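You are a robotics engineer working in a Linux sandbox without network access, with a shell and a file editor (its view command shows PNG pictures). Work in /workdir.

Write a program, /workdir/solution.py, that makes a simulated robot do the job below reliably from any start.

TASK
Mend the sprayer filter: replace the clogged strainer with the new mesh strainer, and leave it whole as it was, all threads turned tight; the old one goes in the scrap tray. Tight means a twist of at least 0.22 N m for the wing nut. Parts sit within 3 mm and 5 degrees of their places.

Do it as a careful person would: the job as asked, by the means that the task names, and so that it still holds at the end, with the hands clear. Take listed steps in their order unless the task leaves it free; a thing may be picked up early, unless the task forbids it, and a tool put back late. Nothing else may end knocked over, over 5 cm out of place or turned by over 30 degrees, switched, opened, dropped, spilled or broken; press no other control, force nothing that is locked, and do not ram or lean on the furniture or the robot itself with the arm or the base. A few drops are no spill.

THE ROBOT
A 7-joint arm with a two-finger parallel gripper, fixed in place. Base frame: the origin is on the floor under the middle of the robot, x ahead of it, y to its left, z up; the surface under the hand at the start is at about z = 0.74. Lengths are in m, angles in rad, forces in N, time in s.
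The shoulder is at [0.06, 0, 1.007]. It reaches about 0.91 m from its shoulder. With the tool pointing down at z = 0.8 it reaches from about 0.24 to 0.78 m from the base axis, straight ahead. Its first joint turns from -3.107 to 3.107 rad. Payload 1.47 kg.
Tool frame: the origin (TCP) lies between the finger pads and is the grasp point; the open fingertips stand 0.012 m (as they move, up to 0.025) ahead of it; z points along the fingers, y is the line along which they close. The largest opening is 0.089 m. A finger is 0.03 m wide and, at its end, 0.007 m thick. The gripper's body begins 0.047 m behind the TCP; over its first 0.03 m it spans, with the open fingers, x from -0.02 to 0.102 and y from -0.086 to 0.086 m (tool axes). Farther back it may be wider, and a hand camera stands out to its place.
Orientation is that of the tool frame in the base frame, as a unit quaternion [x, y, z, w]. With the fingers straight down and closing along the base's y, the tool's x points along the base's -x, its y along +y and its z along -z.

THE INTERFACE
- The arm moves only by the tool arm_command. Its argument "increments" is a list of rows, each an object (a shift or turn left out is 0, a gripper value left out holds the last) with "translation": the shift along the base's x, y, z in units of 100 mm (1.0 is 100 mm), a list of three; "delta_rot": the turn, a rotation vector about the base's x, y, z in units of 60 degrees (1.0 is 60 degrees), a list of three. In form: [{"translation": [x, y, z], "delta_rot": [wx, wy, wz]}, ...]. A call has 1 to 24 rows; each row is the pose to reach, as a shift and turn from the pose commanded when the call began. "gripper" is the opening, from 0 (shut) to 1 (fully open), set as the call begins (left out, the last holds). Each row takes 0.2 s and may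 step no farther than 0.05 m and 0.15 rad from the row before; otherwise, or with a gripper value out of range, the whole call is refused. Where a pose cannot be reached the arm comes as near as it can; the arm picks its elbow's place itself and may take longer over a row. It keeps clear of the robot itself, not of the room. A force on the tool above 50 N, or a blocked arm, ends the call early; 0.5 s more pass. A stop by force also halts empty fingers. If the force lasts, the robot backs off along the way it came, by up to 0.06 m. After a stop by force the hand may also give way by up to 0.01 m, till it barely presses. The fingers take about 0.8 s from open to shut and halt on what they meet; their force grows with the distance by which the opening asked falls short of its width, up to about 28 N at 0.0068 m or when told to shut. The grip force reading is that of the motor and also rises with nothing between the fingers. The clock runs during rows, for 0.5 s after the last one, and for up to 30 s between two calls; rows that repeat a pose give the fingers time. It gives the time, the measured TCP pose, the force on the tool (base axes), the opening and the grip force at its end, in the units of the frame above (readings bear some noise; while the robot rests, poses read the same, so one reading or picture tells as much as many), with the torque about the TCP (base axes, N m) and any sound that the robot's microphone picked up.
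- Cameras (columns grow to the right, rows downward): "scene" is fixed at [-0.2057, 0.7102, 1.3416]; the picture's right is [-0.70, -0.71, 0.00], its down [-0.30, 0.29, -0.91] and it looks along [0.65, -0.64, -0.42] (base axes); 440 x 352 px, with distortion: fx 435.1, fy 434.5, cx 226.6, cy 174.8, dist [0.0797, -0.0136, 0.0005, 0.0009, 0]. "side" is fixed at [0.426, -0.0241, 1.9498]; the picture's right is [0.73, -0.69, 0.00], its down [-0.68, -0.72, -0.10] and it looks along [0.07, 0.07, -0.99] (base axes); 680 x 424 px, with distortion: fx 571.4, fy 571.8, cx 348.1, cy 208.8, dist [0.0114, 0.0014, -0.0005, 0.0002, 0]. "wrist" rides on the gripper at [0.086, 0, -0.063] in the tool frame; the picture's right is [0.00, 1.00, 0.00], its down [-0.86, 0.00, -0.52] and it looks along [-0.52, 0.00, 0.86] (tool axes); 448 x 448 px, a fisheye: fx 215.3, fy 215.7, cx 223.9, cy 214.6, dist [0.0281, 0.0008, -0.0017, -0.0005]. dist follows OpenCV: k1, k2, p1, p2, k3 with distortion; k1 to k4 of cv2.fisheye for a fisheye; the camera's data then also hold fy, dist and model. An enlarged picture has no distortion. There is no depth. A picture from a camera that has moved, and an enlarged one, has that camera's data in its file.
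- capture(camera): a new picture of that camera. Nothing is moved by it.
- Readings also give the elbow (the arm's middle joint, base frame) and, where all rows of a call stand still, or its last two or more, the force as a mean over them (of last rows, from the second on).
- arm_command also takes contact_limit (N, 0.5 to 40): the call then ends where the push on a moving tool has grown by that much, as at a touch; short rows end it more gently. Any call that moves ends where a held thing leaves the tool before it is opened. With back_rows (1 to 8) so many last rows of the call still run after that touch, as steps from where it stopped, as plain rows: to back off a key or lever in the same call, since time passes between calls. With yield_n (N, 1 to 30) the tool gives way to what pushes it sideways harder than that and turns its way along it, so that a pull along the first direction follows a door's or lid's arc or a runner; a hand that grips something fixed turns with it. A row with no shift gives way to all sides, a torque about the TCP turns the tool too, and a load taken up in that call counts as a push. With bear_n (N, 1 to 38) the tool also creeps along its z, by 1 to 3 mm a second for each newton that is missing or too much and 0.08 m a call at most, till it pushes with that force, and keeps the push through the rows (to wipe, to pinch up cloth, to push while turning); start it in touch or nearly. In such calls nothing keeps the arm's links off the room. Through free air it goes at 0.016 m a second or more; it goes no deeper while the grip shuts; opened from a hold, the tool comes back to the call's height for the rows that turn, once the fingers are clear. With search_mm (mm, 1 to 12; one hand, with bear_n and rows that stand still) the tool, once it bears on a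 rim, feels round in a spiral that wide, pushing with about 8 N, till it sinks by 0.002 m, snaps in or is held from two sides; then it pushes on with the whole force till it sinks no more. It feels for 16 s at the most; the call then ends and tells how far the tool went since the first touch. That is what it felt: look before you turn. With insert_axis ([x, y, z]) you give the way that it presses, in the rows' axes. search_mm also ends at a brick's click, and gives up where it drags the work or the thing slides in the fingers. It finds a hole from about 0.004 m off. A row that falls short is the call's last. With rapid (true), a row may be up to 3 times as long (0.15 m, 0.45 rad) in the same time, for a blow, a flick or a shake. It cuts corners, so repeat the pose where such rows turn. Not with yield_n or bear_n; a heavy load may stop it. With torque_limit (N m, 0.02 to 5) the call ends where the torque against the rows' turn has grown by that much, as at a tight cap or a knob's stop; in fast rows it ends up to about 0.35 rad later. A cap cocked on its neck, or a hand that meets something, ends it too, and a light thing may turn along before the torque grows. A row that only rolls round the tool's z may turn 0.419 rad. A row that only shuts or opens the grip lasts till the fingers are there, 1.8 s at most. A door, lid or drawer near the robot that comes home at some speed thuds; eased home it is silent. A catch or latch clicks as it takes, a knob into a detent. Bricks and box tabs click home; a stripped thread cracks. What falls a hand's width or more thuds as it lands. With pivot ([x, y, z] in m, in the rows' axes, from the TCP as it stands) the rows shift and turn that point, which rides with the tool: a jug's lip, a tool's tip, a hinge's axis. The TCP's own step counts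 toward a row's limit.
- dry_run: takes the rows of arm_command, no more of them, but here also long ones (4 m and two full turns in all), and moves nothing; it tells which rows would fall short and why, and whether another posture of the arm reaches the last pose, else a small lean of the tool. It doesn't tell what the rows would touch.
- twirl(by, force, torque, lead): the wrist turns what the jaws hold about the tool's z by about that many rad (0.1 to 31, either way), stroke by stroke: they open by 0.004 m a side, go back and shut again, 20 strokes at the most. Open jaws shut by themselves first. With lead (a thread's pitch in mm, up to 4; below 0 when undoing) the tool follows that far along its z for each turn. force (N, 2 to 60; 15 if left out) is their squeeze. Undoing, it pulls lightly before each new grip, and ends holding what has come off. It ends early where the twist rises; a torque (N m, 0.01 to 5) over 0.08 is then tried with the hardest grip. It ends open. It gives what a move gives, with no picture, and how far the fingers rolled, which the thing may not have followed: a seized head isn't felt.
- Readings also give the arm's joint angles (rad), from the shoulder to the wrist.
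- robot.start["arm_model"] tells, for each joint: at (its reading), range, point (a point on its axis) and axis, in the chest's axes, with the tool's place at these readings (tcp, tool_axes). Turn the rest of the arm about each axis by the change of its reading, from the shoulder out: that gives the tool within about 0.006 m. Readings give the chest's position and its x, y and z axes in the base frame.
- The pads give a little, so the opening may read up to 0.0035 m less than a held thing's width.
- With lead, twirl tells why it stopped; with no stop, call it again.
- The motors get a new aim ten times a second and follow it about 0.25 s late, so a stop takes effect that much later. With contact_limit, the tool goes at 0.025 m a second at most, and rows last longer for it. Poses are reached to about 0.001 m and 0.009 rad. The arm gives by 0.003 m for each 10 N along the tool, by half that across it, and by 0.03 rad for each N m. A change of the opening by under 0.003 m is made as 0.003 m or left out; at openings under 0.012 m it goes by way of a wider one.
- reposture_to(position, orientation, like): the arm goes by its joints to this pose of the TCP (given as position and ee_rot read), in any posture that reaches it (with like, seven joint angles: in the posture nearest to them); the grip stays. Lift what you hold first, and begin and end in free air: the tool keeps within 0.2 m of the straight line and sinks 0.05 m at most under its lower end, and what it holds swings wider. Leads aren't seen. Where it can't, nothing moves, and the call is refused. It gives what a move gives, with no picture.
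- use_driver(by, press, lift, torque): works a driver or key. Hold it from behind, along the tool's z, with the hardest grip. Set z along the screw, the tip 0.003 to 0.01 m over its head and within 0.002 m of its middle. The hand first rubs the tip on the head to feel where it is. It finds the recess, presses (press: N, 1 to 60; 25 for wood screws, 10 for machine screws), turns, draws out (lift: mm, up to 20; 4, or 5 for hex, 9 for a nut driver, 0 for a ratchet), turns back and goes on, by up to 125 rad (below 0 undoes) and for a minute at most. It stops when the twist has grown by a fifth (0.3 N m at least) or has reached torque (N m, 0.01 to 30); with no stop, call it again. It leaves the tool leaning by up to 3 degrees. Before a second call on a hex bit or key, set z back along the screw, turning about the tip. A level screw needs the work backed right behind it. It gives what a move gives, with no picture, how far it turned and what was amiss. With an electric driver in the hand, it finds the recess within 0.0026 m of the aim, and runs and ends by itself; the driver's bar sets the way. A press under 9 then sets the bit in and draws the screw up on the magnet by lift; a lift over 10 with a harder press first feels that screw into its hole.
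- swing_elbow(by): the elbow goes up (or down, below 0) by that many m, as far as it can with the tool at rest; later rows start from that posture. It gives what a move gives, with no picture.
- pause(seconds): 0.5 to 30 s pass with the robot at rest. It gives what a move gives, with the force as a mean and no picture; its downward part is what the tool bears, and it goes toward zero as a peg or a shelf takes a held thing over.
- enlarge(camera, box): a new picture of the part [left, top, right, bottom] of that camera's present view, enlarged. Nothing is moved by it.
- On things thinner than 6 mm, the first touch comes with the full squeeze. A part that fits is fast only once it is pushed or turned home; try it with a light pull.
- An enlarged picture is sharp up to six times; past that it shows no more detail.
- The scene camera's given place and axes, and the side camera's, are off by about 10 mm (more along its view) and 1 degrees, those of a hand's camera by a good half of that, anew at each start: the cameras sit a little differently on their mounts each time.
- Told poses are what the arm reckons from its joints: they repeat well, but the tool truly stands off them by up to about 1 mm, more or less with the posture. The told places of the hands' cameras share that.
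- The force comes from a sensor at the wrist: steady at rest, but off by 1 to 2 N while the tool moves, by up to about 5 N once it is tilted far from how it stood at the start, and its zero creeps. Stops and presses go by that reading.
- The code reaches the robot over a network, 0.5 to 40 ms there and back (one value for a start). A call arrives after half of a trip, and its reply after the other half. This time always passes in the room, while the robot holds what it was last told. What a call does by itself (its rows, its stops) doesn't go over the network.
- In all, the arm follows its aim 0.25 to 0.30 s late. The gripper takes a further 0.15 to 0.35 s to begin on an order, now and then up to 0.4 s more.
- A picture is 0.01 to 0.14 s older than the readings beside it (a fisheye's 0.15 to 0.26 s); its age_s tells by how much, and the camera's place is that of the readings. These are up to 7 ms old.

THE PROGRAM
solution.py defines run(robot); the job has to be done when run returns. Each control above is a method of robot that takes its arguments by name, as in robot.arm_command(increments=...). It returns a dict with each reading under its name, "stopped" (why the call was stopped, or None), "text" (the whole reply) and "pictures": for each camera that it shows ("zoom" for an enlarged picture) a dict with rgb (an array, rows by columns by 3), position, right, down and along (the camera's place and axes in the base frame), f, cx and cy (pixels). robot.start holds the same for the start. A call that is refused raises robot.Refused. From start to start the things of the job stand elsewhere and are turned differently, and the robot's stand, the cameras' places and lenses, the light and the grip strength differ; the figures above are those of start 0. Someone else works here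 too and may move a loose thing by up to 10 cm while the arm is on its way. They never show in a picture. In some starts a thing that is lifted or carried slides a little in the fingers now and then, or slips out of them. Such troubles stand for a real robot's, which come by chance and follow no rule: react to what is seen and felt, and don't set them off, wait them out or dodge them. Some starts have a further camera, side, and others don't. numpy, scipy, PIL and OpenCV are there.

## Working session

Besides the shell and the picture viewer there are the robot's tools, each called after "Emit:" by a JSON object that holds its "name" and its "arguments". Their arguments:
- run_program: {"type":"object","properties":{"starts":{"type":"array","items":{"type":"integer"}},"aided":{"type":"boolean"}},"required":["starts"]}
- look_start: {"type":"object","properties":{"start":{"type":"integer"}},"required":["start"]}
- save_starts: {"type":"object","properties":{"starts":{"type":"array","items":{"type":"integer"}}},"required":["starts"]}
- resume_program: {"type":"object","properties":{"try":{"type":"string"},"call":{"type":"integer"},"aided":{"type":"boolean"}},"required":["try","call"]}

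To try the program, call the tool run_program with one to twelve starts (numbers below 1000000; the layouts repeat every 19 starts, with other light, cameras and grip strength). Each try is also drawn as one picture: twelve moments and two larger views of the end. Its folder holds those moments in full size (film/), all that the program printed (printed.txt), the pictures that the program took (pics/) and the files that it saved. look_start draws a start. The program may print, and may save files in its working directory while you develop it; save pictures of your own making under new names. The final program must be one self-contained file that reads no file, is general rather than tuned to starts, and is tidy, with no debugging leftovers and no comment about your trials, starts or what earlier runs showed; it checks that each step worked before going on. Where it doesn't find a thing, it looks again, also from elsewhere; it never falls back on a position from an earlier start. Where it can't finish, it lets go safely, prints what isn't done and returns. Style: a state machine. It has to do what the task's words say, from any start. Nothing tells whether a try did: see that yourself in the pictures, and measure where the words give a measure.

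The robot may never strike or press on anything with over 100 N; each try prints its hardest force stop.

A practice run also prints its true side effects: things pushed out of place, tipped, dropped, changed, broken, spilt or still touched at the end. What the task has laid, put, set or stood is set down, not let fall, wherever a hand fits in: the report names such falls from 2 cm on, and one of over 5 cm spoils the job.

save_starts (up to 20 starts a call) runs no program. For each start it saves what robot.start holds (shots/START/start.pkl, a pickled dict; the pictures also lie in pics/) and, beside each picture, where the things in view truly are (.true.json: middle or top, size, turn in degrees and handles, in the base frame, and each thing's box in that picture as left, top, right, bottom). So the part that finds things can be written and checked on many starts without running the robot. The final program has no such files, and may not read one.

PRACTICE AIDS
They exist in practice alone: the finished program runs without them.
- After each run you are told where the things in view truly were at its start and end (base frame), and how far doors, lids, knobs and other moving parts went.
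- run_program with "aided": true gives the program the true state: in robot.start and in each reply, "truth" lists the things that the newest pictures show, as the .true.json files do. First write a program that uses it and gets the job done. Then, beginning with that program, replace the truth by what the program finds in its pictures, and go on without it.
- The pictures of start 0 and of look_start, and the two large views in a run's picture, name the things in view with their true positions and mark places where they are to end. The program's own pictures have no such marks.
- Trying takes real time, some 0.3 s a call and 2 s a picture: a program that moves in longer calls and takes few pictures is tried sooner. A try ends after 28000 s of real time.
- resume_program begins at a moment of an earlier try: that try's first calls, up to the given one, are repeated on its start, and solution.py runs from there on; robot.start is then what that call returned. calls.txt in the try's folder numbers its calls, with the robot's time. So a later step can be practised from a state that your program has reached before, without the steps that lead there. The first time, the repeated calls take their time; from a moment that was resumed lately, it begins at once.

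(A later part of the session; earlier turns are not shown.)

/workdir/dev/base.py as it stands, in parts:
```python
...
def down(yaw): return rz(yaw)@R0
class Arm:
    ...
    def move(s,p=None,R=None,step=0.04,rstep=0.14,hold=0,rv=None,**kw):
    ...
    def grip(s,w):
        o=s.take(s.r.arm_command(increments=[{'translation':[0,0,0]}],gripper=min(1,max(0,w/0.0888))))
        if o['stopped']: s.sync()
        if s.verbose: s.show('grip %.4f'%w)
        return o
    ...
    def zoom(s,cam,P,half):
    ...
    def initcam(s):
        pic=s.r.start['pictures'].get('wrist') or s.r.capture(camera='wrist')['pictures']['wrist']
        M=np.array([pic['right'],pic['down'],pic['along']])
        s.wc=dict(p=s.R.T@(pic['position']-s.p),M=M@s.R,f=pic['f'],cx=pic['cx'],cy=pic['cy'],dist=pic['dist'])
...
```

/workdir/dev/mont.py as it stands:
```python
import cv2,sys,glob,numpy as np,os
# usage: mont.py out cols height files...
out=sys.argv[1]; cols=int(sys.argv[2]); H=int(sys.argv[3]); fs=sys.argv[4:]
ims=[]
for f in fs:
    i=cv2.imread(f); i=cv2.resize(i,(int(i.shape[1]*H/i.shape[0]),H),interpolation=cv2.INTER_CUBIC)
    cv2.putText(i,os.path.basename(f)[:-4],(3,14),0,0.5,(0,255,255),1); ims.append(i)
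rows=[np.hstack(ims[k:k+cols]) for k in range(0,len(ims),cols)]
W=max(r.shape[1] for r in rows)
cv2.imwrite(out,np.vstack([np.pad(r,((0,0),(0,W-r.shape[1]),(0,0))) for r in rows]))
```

Emit:
{"name": "resume_program", "arguments": {"try": "008_start0", "call": 140, "aided": true}}

```text
start 0: the program ran to its end; ended at 279 s after 59 calls; force stops 0; side effects: none; picture: runs/009_start0/film.png
truly, at the start (base frame, m): mesh strainer middle [0.397, -0.067, 0.778], turned -146.0 degrees; filter housing middle [0.52, 0.07, 0.84], turned -90.0 degrees; clamp bar middle [0.52, 0.07, 0.9], turned -90.0 degrees; wing nut middle [0.52, 0.118, 0.919], turned -90.0 degrees; wing nut middle [0.52, 0.022, 0.919], turned -90.0 degrees; scrap tray top [0.455, 0.379, 0.744], turned -85.0 degrees
truly, at the end (base frame, m): mesh strainer middle [0.397, -0.067, 0.778], turned -146.0 degrees; strainer stopper middle [0.52, 0.07, 0.875], turned -90.0 degrees; filter housing middle [0.58, 0.241, 0.794], turned -86.0 degrees; clamp bar middle [0.38, 0.05, 0.746], turned -90.0 degrees; wing nut middle [0.38, 0.22, 0.753], turned 91.0 degrees; wing nut middle [0.38, 0.15, 0.753], turned 91.0 degrees; clogged strainer middle [0.52, 0.07, 0.832], turned -90.0 degrees; scrap tray top [0.455, 0.379, 0.744], turned -85.0 degrees; peg block middle [0.401, -0.124, 0.758], turned -56.0 degrees
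.5201 0.0697 0.9207] yaw 89.8 F [-0.1, 0.1, -0.3] T [-0.01, -0.01, 0.0] w 0.0501 gf 0.0  
grip 0.0000 t 235.8 p [0.5202 0.0696 0.9207] yaw 89.8 F [-0.16, 0.21, -0.21] T [-0.03, 0.0, 0.0] w 0.0261 gf 27.9  
mv[0.52 0.07 0.96]{'contact_limit': 10} t 238.3 p [0.5196 0.0692 0.9598] yaw 89.8 F [-0.2, -0.1, -1.4] T [0.03, -0.02, 0.0] w 0.0261 gf 27.9  
mv[0.38   0.05   0.7565]{'contact_limit': 3} t 245.6 p [0.3798 0.0495 0.7667] yaw 89.8 F [-0.2, 0.2, -1.1] T [-0.02, -0.02, 0.0] w 0.0261 gf 27.8 stopped in row 9: the force on the tool changed by as much as was asked; the commanded pos 
    clamp bar [0.38, 0.05, 0.746] [0.128, 0.026, 0.012] -90.0 0 [0.74, 0.752]
mv[0.52 0.07 0.91] t 254.1 p [0.5205 0.0702 0.91  ] yaw 89.8 F [-0.3, 0.2, -0.1] T [0.0, -0.05, 0.01] w 0.0753 gf 0.2  
mv[0.52  0.07  0.885]{'contact_limit': 3} t 256.0 p [0.5195 0.0701 0.8845] yaw 89.8 F [-0.2, 0.1, 0.0] T [0.0, -0.01, 0.01] w 0.0753 gf 0.2  
grip 0.0000 t 257.8 p [0.5197 0.0701 0.8848] yaw 89.8 F [-0.04, 0.09, -0.1] T [0.02, 0.01, 0.0] w 0.0507 gf 27.6  
mv[0.52 0.07 0.9 ]{'contact_limit': 20} t 260.0 p [0.52   0.0703 0.8998] yaw 89.8 F [-0.2, 0.2, -1.8] T [-0.02, -0.01, 0.0] w 0.0507 gf 27.8  
mv[0.52 0.07 1.  ]{'contact_limit': 10} t 264.5 p [0.5201 0.0696 1.0001] yaw 89.8 F [-0.2, 0.1, -2.1] T [0.0, -0.01, 0.0] w 0.0507 gf 27.7  
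mv[0.58  0.24  0.829]{'contact_limit': 3} t 271.1 p [0.5804 0.2405 0.8412] yaw 89.8 F [-0.1, 0.2, -0.1] T [-0.03, -0.01, -0.01] w 0.0507 gf 27.4 stopped in row 8: the force on the tool changed by as much as was asked; the commanded pos 
    filter housing [0.58, 0.241, 0.794] [0.051, 0.051, 0.108] -86.0 0 [0.74, 0.848]
    mesh strainer [0.397, -0.067, 0.778] [0.028, 0.028, 0.076] -146.0 0 [0.74, 0.816]
    strainer stopper [0.52, 0.07, 0.875] [0.03, 0.03, 0.025] -90.0 0 [0.862, 0.887]
    filter housing [0.58, 0.241, 0.794] [0.051, 0.051, 0.108] -86.0 0 [0.74, 0.848]
    clamp bar [0.38, 0.05, 0.746] [0.128, 0.026, 0.012] -90.0 0 [0.74, 0.752]
    wing nut [0.38, 0.22, 0.753] [0.041, 0.019, 0.026] 91.0 0 [0.74, 0.766]
    wing nut [0.38, 0.15, 0.753] [0.041, 0.019, 0.026] 91.0 0 [0.74, 0.766]
    clogged strainer [0.52, 0.07, 0.832] [0.028, 0.028, 0.076] -90.0 0 [0.794, 0.87]
    scrap tray None [0.158, 0.118] -85.0 None None
    peg block [0.401, -0.124, 0.758] [0.07, 0.07, 0.036] -56.0 0 [0.74, 0.776]
    scrap tray [0.455, 0.379, 0.76] [0.17, 0.13, 0.04] -85.0 0 [0.74, 0.78]
    leaflet [0.696, -0.242, 0.873] [0.42, 0.193, 0.265] -82.0 0 [0.74, 1.005]
```

```bash
cd /workdir; d=$(ls -d runs/* | tail -1); cut -c1-160 $d/printed.txt | head -14;  python3 dev/mont.py dev/a.png 5 400 $(ls $d/pics/*zoom.png)
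```

```text
start t 203.2 p [0.5202 0.0216 0.9405] yaw -89.8 F [1.6, -1.0, 1.5] T [-0.06, 0.0, -0.02] w 0.0189 gf 28.1  
grip 0.0500 t 204.6 p [0.5195 0.0221 0.94  ] yaw -89.8 F [0.43, -0.25, 0.31] T [-0.01, 0.0, 0.01] w 0.0501 gf 0.0  
mv[0.52   0.022  0.9404] t 205.3 p [0.5195 0.0221 0.94  ] yaw -89.8 F [-0.1, 0.2, -0.3] T [-0.01, -0.01, 0.0] w 0.0501 gf 0.0  
mv[0.52   0.022  0.9404] t 207.6 p [0.52   0.0225 0.9398] yaw 90.2 F [-0.3, 0.3, -0.4] T [-0.03, -0.03, 0.01] w 0.0501 gf 0.1  
grip 0.0000 t 208.9 p [0.52   0.0225 0.9398] yaw 90.1 F [-0.18, 0.2, -0.38] T [0.0, -0.03, 0.01] w 0.0189 gf 28.0  
mv[0.52  0.022 0.941] t 211.0 p [0.5197 0.0218 0.9403] yaw -89.7 F [1.3, -1.1, -0.6] T [-0.05, -0.04, 0.01] w 0.0189 gf 28.4  
mv[0.52  0.022 0.945] t 211.8 p [0.5195 0.0219 0.9441] yaw -89.8 F [1.6, -1.8, -1.4] T [-0.02, -0.06, 0.0] w 0.0189 gf 28.1  
strokes 1
mv[0.52  0.022 0.96 ] t 213.1 p [0.52   0.0223 0.9597] yaw -89.8 F [-0.3, 0.2, -0.4] T [-0.01, -0.03, 0.01] w 0.0189 gf 28.1  
mv[0.52  0.022 1.   ] t 214.0 p [0.5194 0.0227 0.9997] yaw -89.8 F [0.0, 0.2, -0.5] T [-0.01, 0.01, 0.01] w 0.0189 gf 28.0  
mv[0.52  0.022 1.   ] t 216.6 p [0.52   0.0228 0.9998] yaw 90.3 F [-0.2, 0.5, -0.4] T [-0.05, -0.04, 0.01] w 0.0189 gf 27.5  
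mv[0.38   0.15   0.7575]{'contact_limit': 3} t 223.8 p [0.3797 0.151  0.7669] yaw 90.3 F [-0.5, 0.0, 0.8] T [0.0, -0.02, 0.01] w 0.0189 gf 27.9 stopped in row 9
    wing nut [0.38, 0.22, 0.753] [0.041, 0.019, 0.026] 91.0 0 [0.74, 0.766]
    wing nut [0.38, 0.15, 0.753] [0.041, 0.019, 0.026] 91.0 0 [0.74, 0.766]
```

View /workdir/dev/a.png

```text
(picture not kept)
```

```bash
cd /workdir; tail -3 runs/009_start0/calls.txt; cat > dev/e1.py <<'EOF'
D=down(math.radians(90))
def tr(o,names):
    for t in o.get('truth',[]):
        if any(n in t['name'] for n in names): print('   ',t['name'],t.get('centre'),t['size'],t['yaw'],t.get('tilt'),t.get('foot_top_z'))
def park(a,x,y,zexp,wopen):
    a.verbose=False
    a.move([a.cp[0],a.cp[1],1.05])
    a.move([x,y,1.05]); a.move([x,y,zexp+0.012])
    a.verbose=True
    a.move([x,y,zexp-0.01],step=0.002,contact_limit=2)
    a.verbose=False
    a.grip(wopen); a.move([x,y,zexp+0.06])
    o=a.zoom('wrist',[x,y,zexp-0.02],60)
    a.move([x,y,1.05]); return o
def run(robot):
    a=Arm(robot); a.initcam()
    x,y=0.52,0.07
    a.verbose=False
    a.zoom('scene',[x,y,0.87],30)
    a.move([x,y,1.0],D); a.grip(0.04); a.move([x,y,0.92])
    a.verbose=True
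    a.move([x,y,0.9005],step=0.004,contact_limit=3); a.grip(0)
    a.zoom('wrist',[x,y,0.876],70)
    a.move([x,y,0.903],hold=1); a.move([x,y,0.906],hold=1);a.move([x,y,0.91],hold=1); a.move([x,y,0.93],step=0.004)
    tr(a.zoom('wrist',[x,y,0.9],70),['stopper','clog'])
    a.zoom('scene',[x,y,0.89],30)
    tr(park(a,0.46,0.18,0.7785,0.04),['stopper'])
    a.zoom('scene',[0.46,0.18,0.75],30)
    a.move([x,y,1.05],D); a.grip(0.05); a.move([x,y,0.95]); a.zoom('wrist',[x,y,0.87],60); a.move([x,y,0.90])
    a.verbose=True
    a.move([x,y,0.878],step=0.004,contact_limit=3); a.grip(0)
    a.zoom('wrist',[x,y,0.85],80)
    a.move([x,y,0.881],hold=1); a.move([x,y,0.885],hold=1); a.move([x,y,0.89],hold=1);a.move([x,y,0.95],step=0.005)
    tr(a.zoom('wrist',[x,y,0.9],80),['stopper','clog'])
    a.zoom('scene',[x,y,0.85],36)
    tr(park(a,0.455,0.379,0.828,0.05),['clog'])
    a.move([x,y,1.05],down(math.radians(45))); a.move([x,y,0.93]); a.zoom('wrist',[x,y,0.80],50)
    a.zoom('scene',[x,y,0.80],30)
    a.move([x,y,1.05],D)
    a.move([0.397,-0.067,1.05]); a.move([0.397,-0.067,0.88]); a.zoom('wrist',[0.397,-0.067,0.79],70)
    a.zoom('scene',[0.397,-0.067,0.77],30)
EOF
cat dev/base.py dev/e1.py > solution.py
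```

```text
197 278.6 s arm_command
198 278.7 s capture
199 278.7 s enlarge
```

Emit:
{"name": "resume_program", "arguments": {"try": "009_start0", "call": 199, "aided": true}}

```text
start 0: the program ran to its end; ended at 335 s after 60 calls; force stops 0; side effects: none; picture: runs/010_start0/film.png
truly, at the start (base frame, m): mesh strainer middle [0.397, -0.067, 0.778], turned -146.0 degrees; filter housing middle [0.52, 0.07, 0.84], turned -90.0 degrees; clamp bar middle [0.52, 0.07, 0.9], turned -90.0 degrees; wing nut middle [0.52, 0.118, 0.919], turned -90.0 degrees; wing nut middle [0.52, 0.022, 0.919], turned -90.0 degrees; scrap tray top [0.455, 0.379, 0.744], turned -85.0 degrees
truly, at the end (base frame, m): mesh strainer middle [0.397, -0.067, 0.778], turned -146.0 degrees; strainer stopper middle [0.461, 0.18, 0.753], turned -90.0 degrees; filter housing middle [0.58, 0.24, 0.794], turned -90.0 degrees; clamp bar middle [0.38, 0.05, 0.746], turned -90.0 degrees; wing nut middle [0.38, 0.22, 0.753], turned 91.0 degrees; wing nut middle [0.38, 0.15, 0.753], turned 91.0 degrees; clogged strainer middle [0.454, 0.379, 0.782], turned -100.0 degrees; scrap tray top [0.455, 0.379, 0.744], turned -85.0 degrees; peg block middle [0.401, -0.124, 0.758], turned -56.0 degrees; leaflet middle [0.696, -0.242, 0.873], turned -82.0 degrees
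mv[0.52   0.07   0.9005]{'contact_limit': 3} t 285.6 p [0.52   0.07   0.9009] yaw 89.8 F [0.0, 0.0, -0.4] T [0.01, 0.01, -0.01] w 0.0405 gf 0.0  
grip 0.0000 t 287.0 p [0.5199 0.07   0.9008] yaw 89.8 F [-0.12, 0.05, -0.29] T [0.02, 0.0, 0.0] w 0.0177 gf 27.6  
mv[0.52  0.07  0.903] t 287.9 p [0.5201 0.0701 0.9029] yaw 89.8 F [-0.2, 0.2, -0.4] T [-0.02, 0.0, 0.0] w 0.0177 gf 28.3  
mv[0.52  0.07  0.906] t 288.8 p [0.52   0.0699 0.9058] yaw 89.8 F [-0.1, 0.1, -0.6] T [-0.01, 0.0, -0.01] w 0.0177 gf 28.1  
mv[0.52 0.07 0.91] t 289.8 p [0.5203 0.0701 0.9099] yaw 89.8 F [-0.4, 0.2, -0.5] T [-0.02, -0.04, -0.01] w 0.0177 gf 27.6  
mv[0.52 0.07 0.93] t 291.5 p [0.5198 0.0699 0.9306] yaw 89.8 F [-0.2, 0.1, -0.5] T [0.01, -0.02, 0.0] w 0.0177 gf 27.5  
    strainer stopper [0.52, 0.07, 0.904] [0.03, 0.03, 0.025] -90.0 0 [0.892, 0.917]
    clogged strainer [0.52, 0.07, 0.832] [0.028, 0.028, 0.076] -90.0 0 [0.794, 0.87]
mv[0.46   0.18   0.7685]{'contact_limit': 2} t 298.4 p [0.4605 0.1805 0.7786] yaw 89.8 F [-0.4, -0.2, 0.1] T [0.03, -0.02, 0.0] w 0.0177 gf 28.7 stopped in row 9: the force on the tool changed by as much as was asked; the commanded pos 
    strainer stopper [0.461, 0.18, 0.753] [0.03, 0.03, 0.025] -90.0 0 [0.74, 0.765]
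mv[0.52  0.07  0.878]{'contact_limit': 3} t 308.9 p [0.5197 0.0694 0.8782] yaw 90.0 F [-0.1, 0.1, -0.2] T [0.0, -0.01, 0.01] w 0.0504 gf 0.1  
grip 0.0000 t 310.3 p [0.5197 0.0693 0.8782] yaw 90.0 F [-0.27, 0.0, -0.05] T [0.0, -0.01, 0.0] w 0.0279 gf 27.8  
mv[0.52  0.07  0.881] t 311.2 p [0.5193 0.0692 0.8814] yaw 90.0 F [-0.3, 0.1, -0.2] T [0.01, -0.04, 0.0] w 0.0279 gf 28.1  
mv[0.52  0.07  0.885] t 312.2 p [0.5197 0.0702 0.8847] yaw 90.0 F [-0.2, 0.0, -0.4] T [0.01, -0.03, 0.0] w 0.0279 gf 28.1  
mv[0.52 0.07 0.89] t 313.1 p [0.5197 0.0702 0.8903] yaw 90.0 F [-0.4, 0.2, -0.5] T [-0.01, -0.06, 0.0] w 0.0279 gf 27.5  
mv[0.52 0.07 0.95] t 316.0 p [0.519  0.0695 0.95  ] yaw 90.0 F [-0.4, 0.2, -0.3] T [-0.02, -0.05, -0.01] w 0.0279 gf 27.9  
    strainer stopper [0.461, 0.18, 0.753] [0.03, 0.03, 0.025] -90.0 0 [0.74, 0.765]
    clogged strainer [0.519, 0.07, 0.904] [0.028, 0.028, 0.076] -90.0 0 [0.866, 0.942]
mv[0.455 0.379 0.818]{'contact_limit': 2} t 323.4 p [0.4542 0.379  0.8278] yaw 90.0 F [-0.3, 0.0, 0.1] T [-0.03, -0.02, 0.0] w 0.0276 gf 27.6 stopped in row 9: the force on the tool changed by as much as was asked; the commanded pos 
    clogged strainer [0.454, 0.379, 0.782] [0.028, 0.028, 0.076] -100.0 0 [0.744, 0.82]
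```

```bash
cd /workdir; d=$(ls -d runs/* | tail -1); cut -c1-170 $d/printed.txt | head -14;  python3 dev/mont.py dev/a.png 5 380 $(ls $d/pics/*zoom.png)
```

```text
mv[0.52   0.07   0.9005]{'contact_limit': 3} t 285.6 p [0.52   0.07   0.9009] yaw 89.8 F [0.0, 0.0, -0.4] T [0.01, 0.01, -0.01] w 0.0405 gf 0.0  
grip 0.0000 t 287.0 p [0.5199 0.07   0.9008] yaw 89.8 F [-0.12, 0.05, -0.29] T [0.02, 0.0, 0.0] w 0.0177 gf 27.6  
mv[0.52  0.07  0.903] t 287.9 p [0.5201 0.0701 0.9029] yaw 89.8 F [-0.2, 0.2, -0.4] T [-0.02, 0.0, 0.0] w 0.0177 gf 28.3  
mv[0.52  0.07  0.906] t 288.8 p [0.52   0.0699 0.9058] yaw 89.8 F [-0.1, 0.1, -0.6] T [-0.01, 0.0, -0.01] w 0.0177 gf 28.1  
mv[0.52 0.07 0.91] t 289.8 p [0.5203 0.0701 0.9099] yaw 89.8 F [-0.4, 0.2, -0.5] T [-0.02, -0.04, -0.01] w 0.0177 gf 27.6  
mv[0.52 0.07 0.93] t 291.5 p [0.5198 0.0699 0.9306] yaw 89.8 F [-0.2, 0.1, -0.5] T [0.01, -0.02, 0.0] w 0.0177 gf 27.5  
    strainer stopper [0.52, 0.07, 0.904] [0.03, 0.03, 0.025] -90.0 0 [0.892, 0.917]
    clogged strainer [0.52, 0.07, 0.832] [0.028, 0.028, 0.076] -90.0 0 [0.794, 0.87]
mv[0.46   0.18   0.7685]{'contact_limit': 2} t 298.4 p [0.4605 0.1805 0.7786] yaw 89.8 F [-0.4, -0.2, 0.1] T [0.03, -0.02, 0.0] w 0.0177 gf 28.7 stopped in row 9: the for
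    strainer stopper [0.461, 0.18, 0.753] [0.03, 0.03, 0.025] -90.0 0 [0.74, 0.765]
mv[0.52  0.07  0.878]{'contact_limit': 3} t 308.9 p [0.5197 0.0694 0.8782] yaw 90.0 F [-0.1, 0.1, -0.2] T [0.0, -0.01, 0.01] w 0.0504 gf 0.1  
grip 0.0000 t 310.3 p [0.5197 0.0693 0.8782] yaw 90.0 F [-0.27, 0.0, -0.05] T [0.0, -0.01, 0.0] w 0.0279 gf 27.8  
mv[0.52  0.07  0.881] t 311.2 p [0.5193 0.0692 0.8814] yaw 90.0 F [-0.3, 0.1, -0.2] T [0.01, -0.04, 0.0] w 0.0279 gf 28.1  
mv[0.52  0.07  0.885] t 312.2 p [0.5197 0.0702 0.8847] yaw 90.0 F [-0.2, 0.0, -0.4] T [0.01, -0.03, 0.0] w 0.0279 gf 28.1  
```

View /workdir/dev/a.png

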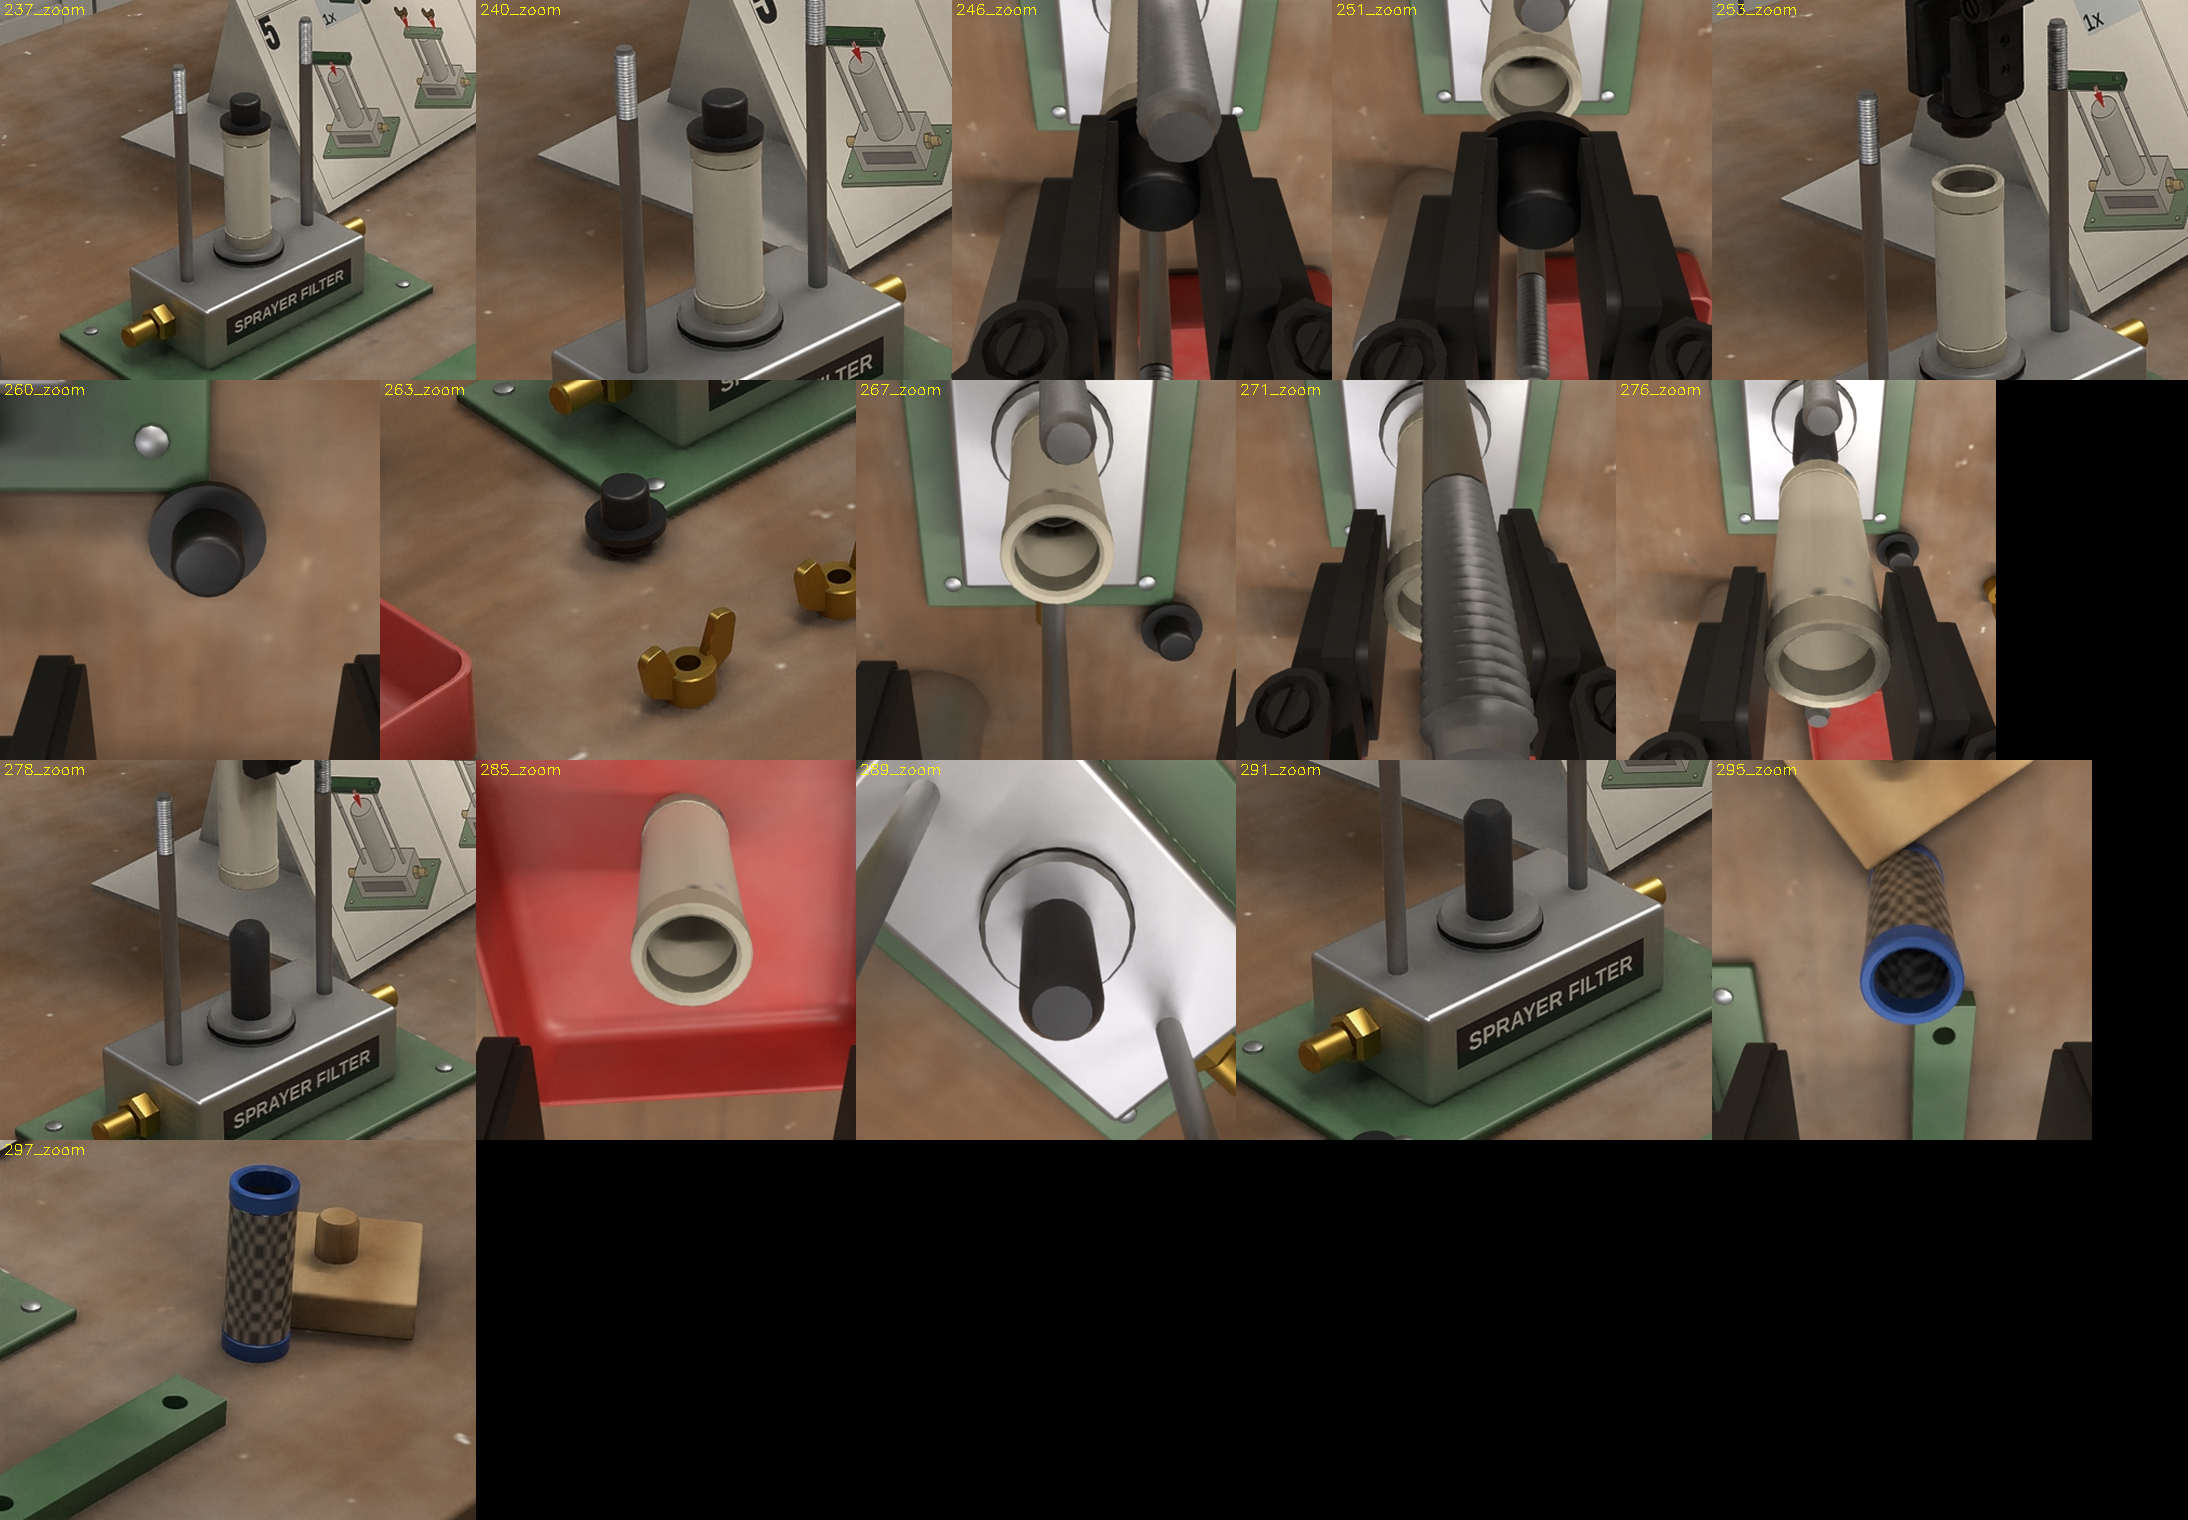

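```bash
cd /workdir; tail -1 runs/010_start0/calls.txt; cat > dev/e1.py <<'EOF'
D=down(math.radians(90))
def tr(o,names):
    for t in o.get('truth',[]):
        if any(n in t['name'] for n in names): print('   ',t['name'],t.get('centre'),t['size'],t['yaw'],t.get('tilt'),t.get('foot_top_z'))
def pick(a,x,y,z,w):
    a.verbose=False
    a.move([a.cp[0],a.cp[1],1.05]); a.move([x,y,1.05],D); a.grip(w); a.move([x,y,z+0.03]); a.move([x,y,z],step=0.005,contact_limit=3)
    a.verbose=True; a.grip(0); a.verbose=False
    a.move([x,y,1.05])
def put(a,x,y,z0,z1,w,name,lim=6):
    a.verbose=False
    a.move([x,y,1.05]); a.move([x,y,z0]); a.zoom('wrist',[x,y,z0-0.03],70); a.verbose=True
    a.move([x,y,z1],step=0.003,contact_limit=lim); a.verbose=False
    if w: a.grip(w); a.move([x,y,1.0]); tr(a.zoom('wrist',[x,y,z1-0.02],70),[name])
def run(robot):
    a=Arm(robot); a.initcam()
    x,y=0.52,0.07
    pick(a,0.397,-0.067,0.824,0.05); put(a,x,y,0.93,0.873,0.05,'mesh')
    pick(a,0.4605,0.1805,0.779,0.04); put(a,x,y,0.915,0.895,0.04,'stopper')
    pick(a,0.58,0.24,0.839,0.075); put(a,x,y,1.0,0.879,0.075,'hous')
    pick(a,0.38,0.05,0.7668,0.05); put(a,x,y,0.96,0.915,0.05,'bar')
    y=0.118
    pick(a,0.38,0.22,0.7675,0.04); a.move([x,y,1.05],rv=np.array([0,0,math.pi]),rstep=0.4); put(a,x,y,0.96,0.935,0,'nut',3)
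    z=a.p[2]-0.001
    for k in range(16):
        z-=0.000625; a.verbose=True
        o=a.move([x,y,z],rv=np.array([0,0,-math.pi]),rstep=0.4 if k<10 else 0.14,torque_limit=0.25)
        a.verbose=False
        if o['stopped']: print(o['text']); break
        a.grip(0.05)
        a.move([x,y,z],rv=np.array([0,0,math.pi]),rstep=0.4)
        if k%4==0: tr(a.zoom('wrist',[x,y,0.92],60),['nut'])
        a.grip(0)
    a.verbose=True
    a.move(hold=2)
    for k in range(6): a.move(rv=np.array([0,0,-0.03]),hold=2)
    tr(a.zoom('wrist',[x,y,0.92],60),['nut'])
EOF
cat dev/base.py dev/e1.py > solution.py
```

```text
259 335.3 s enlarge
```

Emit:
{"name": "resume_program", "arguments": {"try": "010_start0", "call": 259, "aided": true}}

```text
start 0: the program crashed; ended at 429 s after 66 calls; force stops 0; side effects: sf nut0 is still touched; picture: runs/011_start0/film.png
truly, at the start (base frame, m): mesh strainer middle [0.397, -0.067, 0.778], turned -146.0 degrees; filter housing middle [0.52, 0.07, 0.84], turned -90.0 degrees; clamp bar middle [0.52, 0.07, 0.9], turned -90.0 degrees; wing nut middle [0.52, 0.118, 0.919], turned -90.0 degrees; wing nut middle [0.52, 0.022, 0.919], turned -90.0 degrees; scrap tray top [0.455, 0.379, 0.744], turned -85.0 degrees
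truly, at the end (base frame, m): mesh strainer middle [0.52, 0.069, 0.832], turned -137.0 degrees; filter housing middle [0.521, 0.07, 0.841], turned -90.0 degrees; clamp bar middle [0.52, 0.07, 0.901], turned -90.0 degrees; wing nut middle [0.379, 0.22, 1.035], turned 91.0 degrees; wing nut middle [0.38, 0.15, 0.753], turned 91.0 degrees; clogged strainer middle [0.455, 0.38, 0.782], turned -90.0 degrees; scrap tray top [0.455, 0.379, 0.744], turned -85.0 degrees; scrap tray middle [0.455, 0.379, 0.76], turned -85.0 degrees
8 stopped in row 20: the force on the tool changed by as much as was asked; the commanded po 
    mesh strainer [0.52, 0.069, 0.832] [0.028, 0.028, 0.076] -137.0 0 [0.794, 0.87]
grip 0.0000 t 364.3 p [0.46   0.1812 0.7787] yaw 89.9 F [-0.1, 0.42, 0.02] T [-0.06, -0.02, 0.01] w 0.0177 gf 28.1  
mv[0.52  0.07  0.895]{'contact_limit': 6} t 370.7 p [0.52   0.0703 0.9047] yaw 89.8 F [-0.2, 0.4, 0.8] T [-0.06, -0.02, 0.01] w 0.0177 gf 28.0 stopped in row 6: the force on the tool changed by as much as was asked; the commanded pos 
    strainer stopper [0.52, 0.07, 0.879] [0.03, 0.03, 0.025] -90.0 0 [0.866, 0.891]
grip 0.0000 t 382.3 p [0.5794 0.2399 0.8393] yaw 90.1 F [-0.09, 0.58, 0.14] T [-0.05, -0.01, 0.0] w 0.0507 gf 27.8  
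mv[0.52  0.07  0.879]{'contact_limit': 6} t 396.0 p [0.5199 0.0699 0.8877] yaw 90.1 F [-0.2, 0.4, -1.8] T [-0.04, -0.01, 0.0] w 0.0507 gf 27.9 stopped in row 17: the force on the tool changed by as much as was asked; the commanded po 
    filter housing [0.52, 0.07, 0.842] [0.051, 0.051, 0.108] -90.0 1 [0.788, 0.896]
grip 0.0000 t 407.4 p [0.3791 0.0503 0.7673] yaw 90.2 F [-0.36, 0.29, 0.25] T [-0.04, -0.05, 0.01] w 0.0261 gf 27.5  
mv[0.52  0.07  0.915]{'contact_limit': 6} t 415.7 p [0.5198 0.0698 0.9225] yaw 90.2 F [-0.2, 0.3, -0.8] T [-0.03, -0.01, 0.01] w 0.0261 gf 27.9 stopped in row 15: the force on the tool changed by as much as was asked; the commanded po 
    clamp bar [0.52, 0.07, 0.901] [0.128, 0.026, 0.012] -90.0 0 [0.895, 0.907]
grip 0.0000 t 427.1 p [0.38   0.2202 0.7681] yaw 90.1 F [-0.25, 0.5, -0.17] T [-0.06, -0.01, 0.01] w 0.0189 gf 28.0  
Traceback (most recent call last):
  File "solution.py", line 91, in run
    pick(a,0.38,0.22,0.7675,0.04); a.move([x,y,1.05],rv=np.array([0,0,math.pi]),rstep=0.4); put(a,x,y,0.96,0.935,0,'nut',3)
                                   ~~~~~~^^^^^^^^^^^^^^^^^^^^^^^^^^^^^^^^^^^^^^^^^^^^^^^^^
  File "solution.py", line 34, in move
    o=s.take(s.r.arm_command(increments=rows,**kw))
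             ~~~~~~~~~~~~~~~^^^^^^^^^^^^^^^^^^^^^^
Refused: row 1 steps farther than a row can; nothing moved
```

```bash
cd /workdir; d=$(ls -d runs/* | tail -1); cut -c1-175 $d/printed.txt | head -28
```

```text
grip 0.0000 t 343.7 p [ 0.3976 -0.0669  0.8243] yaw 90.2 F [-0.06, 0.31, 0.01] T [-0.03, 0.0, 0.0] w 0.0279 gf 28.3  
mv[0.52  0.07  0.873]{'contact_limit': 6} t 353.0 p [0.5207 0.0698 0.8784] yaw 89.9 F [-0.1, 0.4, 0.3] T [-0.06, -0.01, 0.01] w 0.0273 gf 27.8 stopped in row 20: the force on 
    mesh strainer [0.52, 0.069, 0.832] [0.028, 0.028, 0.076] -137.0 0 [0.794, 0.87]
grip 0.0000 t 364.3 p [0.46   0.1812 0.7787] yaw 89.9 F [-0.1, 0.42, 0.02] T [-0.06, -0.02, 0.01] w 0.0177 gf 28.1  
mv[0.52  0.07  0.895]{'contact_limit': 6} t 370.7 p [0.52   0.0703 0.9047] yaw 89.8 F [-0.2, 0.4, 0.8] T [-0.06, -0.02, 0.01] w 0.0177 gf 28.0 stopped in row 6: the force on t
    strainer stopper [0.52, 0.07, 0.879] [0.03, 0.03, 0.025] -90.0 0 [0.866, 0.891]
grip 0.0000 t 382.3 p [0.5794 0.2399 0.8393] yaw 90.1 F [-0.09, 0.58, 0.14] T [-0.05, -0.01, 0.0] w 0.0507 gf 27.8  
mv[0.52  0.07  0.879]{'contact_limit': 6} t 396.0 p [0.5199 0.0699 0.8877] yaw 90.1 F [-0.2, 0.4, -1.8] T [-0.04, -0.01, 0.0] w 0.0507 gf 27.9 stopped in row 17: the force on 
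    filter housing [0.52, 0.07, 0.842] [0.051, 0.051, 0.108] -90.0 1 [0.788, 0.896]
grip 0.0000 t 407.4 p [0.3791 0.0503 0.7673] yaw 90.2 F [-0.36, 0.29, 0.25] T [-0.04, -0.05, 0.01] w 0.0261 gf 27.5  
mv[0.52  0.07  0.915]{'contact_limit': 6} t 415.7 p [0.5198 0.0698 0.9225] yaw 90.2 F [-0.2, 0.3, -0.8] T [-0.03, -0.01, 0.01] w 0.0261 gf 27.9 stopped in row 15: the force on
    clamp bar [0.52, 0.07, 0.901] [0.128, 0.026, 0.012] -90.0 0 [0.895, 0.907]
grip 0.0000 t 427.1 p [0.38   0.2202 0.7681] yaw 90.1 F [-0.25, 0.5, -0.17] T [-0.06, -0.01, 0.01] w 0.0189 gf 28.0  
Traceback (most recent call last):
  File "solution.py", line 91, in run
    pick(a,0.38,0.22,0.7675,0.04); a.move([x,y,1.05],rv=np.array([0,0,math.pi]),rstep=0.4); put(a,x,y,0.96,0.935,0,'nut',3)
                                   ~~~~~~^^^^^^^^^^^^^^^^^^^^^^^^^^^^^^^^^^^^^^^^^^^^^^^^^
  File "solution.py", line 34, in move
    o=s.take(s.r.arm_command(increments=rows,**kw))
             ~~~~~~~~~~~~~~~^^^^^^^^^^^^^^^^^^^^^^
```

```bash
cd /workdir; grep -n -E " 37[01]\.[0-9] s" runs/011_start0/calls.txt; python3 - <<'EOF'
s=open('dev/e1.py').read()
a=s.index("    pick(a,0.397"); b=s.index("    pick(a,0.38,0.05")
s=s[:a]+'''    def ramp(n,name):
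        a.verbose=False
        for k in range(n):
            a.move(a.cp+[0,0,-0.001],hold=2); print('  ',a.cp[2].round(4),a.p,a.o['mean force'],a.o['torque'],[l for l in a.o['text'].split('\\n') if 'sound' in l or 'hear' in l])
        a.move(a.p); tr(a.zoom('wrist',[x,y,0.88],70),[name])
    ramp(12,'stopper')
    for k in range(6):
        a.move(a.cp+[0,0,0.001],hold=2); print('  up',a.cp[2].round(4),a.p,a.o['mean force'])
    a.verbose=True
    a.move([x,y,0.895],step=0.002,contact_limit=6)
    a.move([x,y,0.895],step=0.002,contact_limit=15)
    a.grip(0.04); a.move([x,y,1.0]); tr(a.zoom('wrist',[x,y,0.88],70),['stopper'])
    pick(a,0.58,0.24,0.839,0.075); put(a,x,y,1.0,0.879,0,'hous')
    ramp(6,'hous'); a.grip(0.075)
'''+s[b:]
s=s.replace("a.move([x,y,1.05],rv=np.array([0,0,math.pi]),rstep=0.4); put","a.move(rv=np.array([0,0,math.pi]),rstep=0.4); put")
open('dev/e1.py','w').write(s)
EOF
cat dev/base.py dev/e1.py > solution.py
```

```text
285:285 370.7 s arm_command
```

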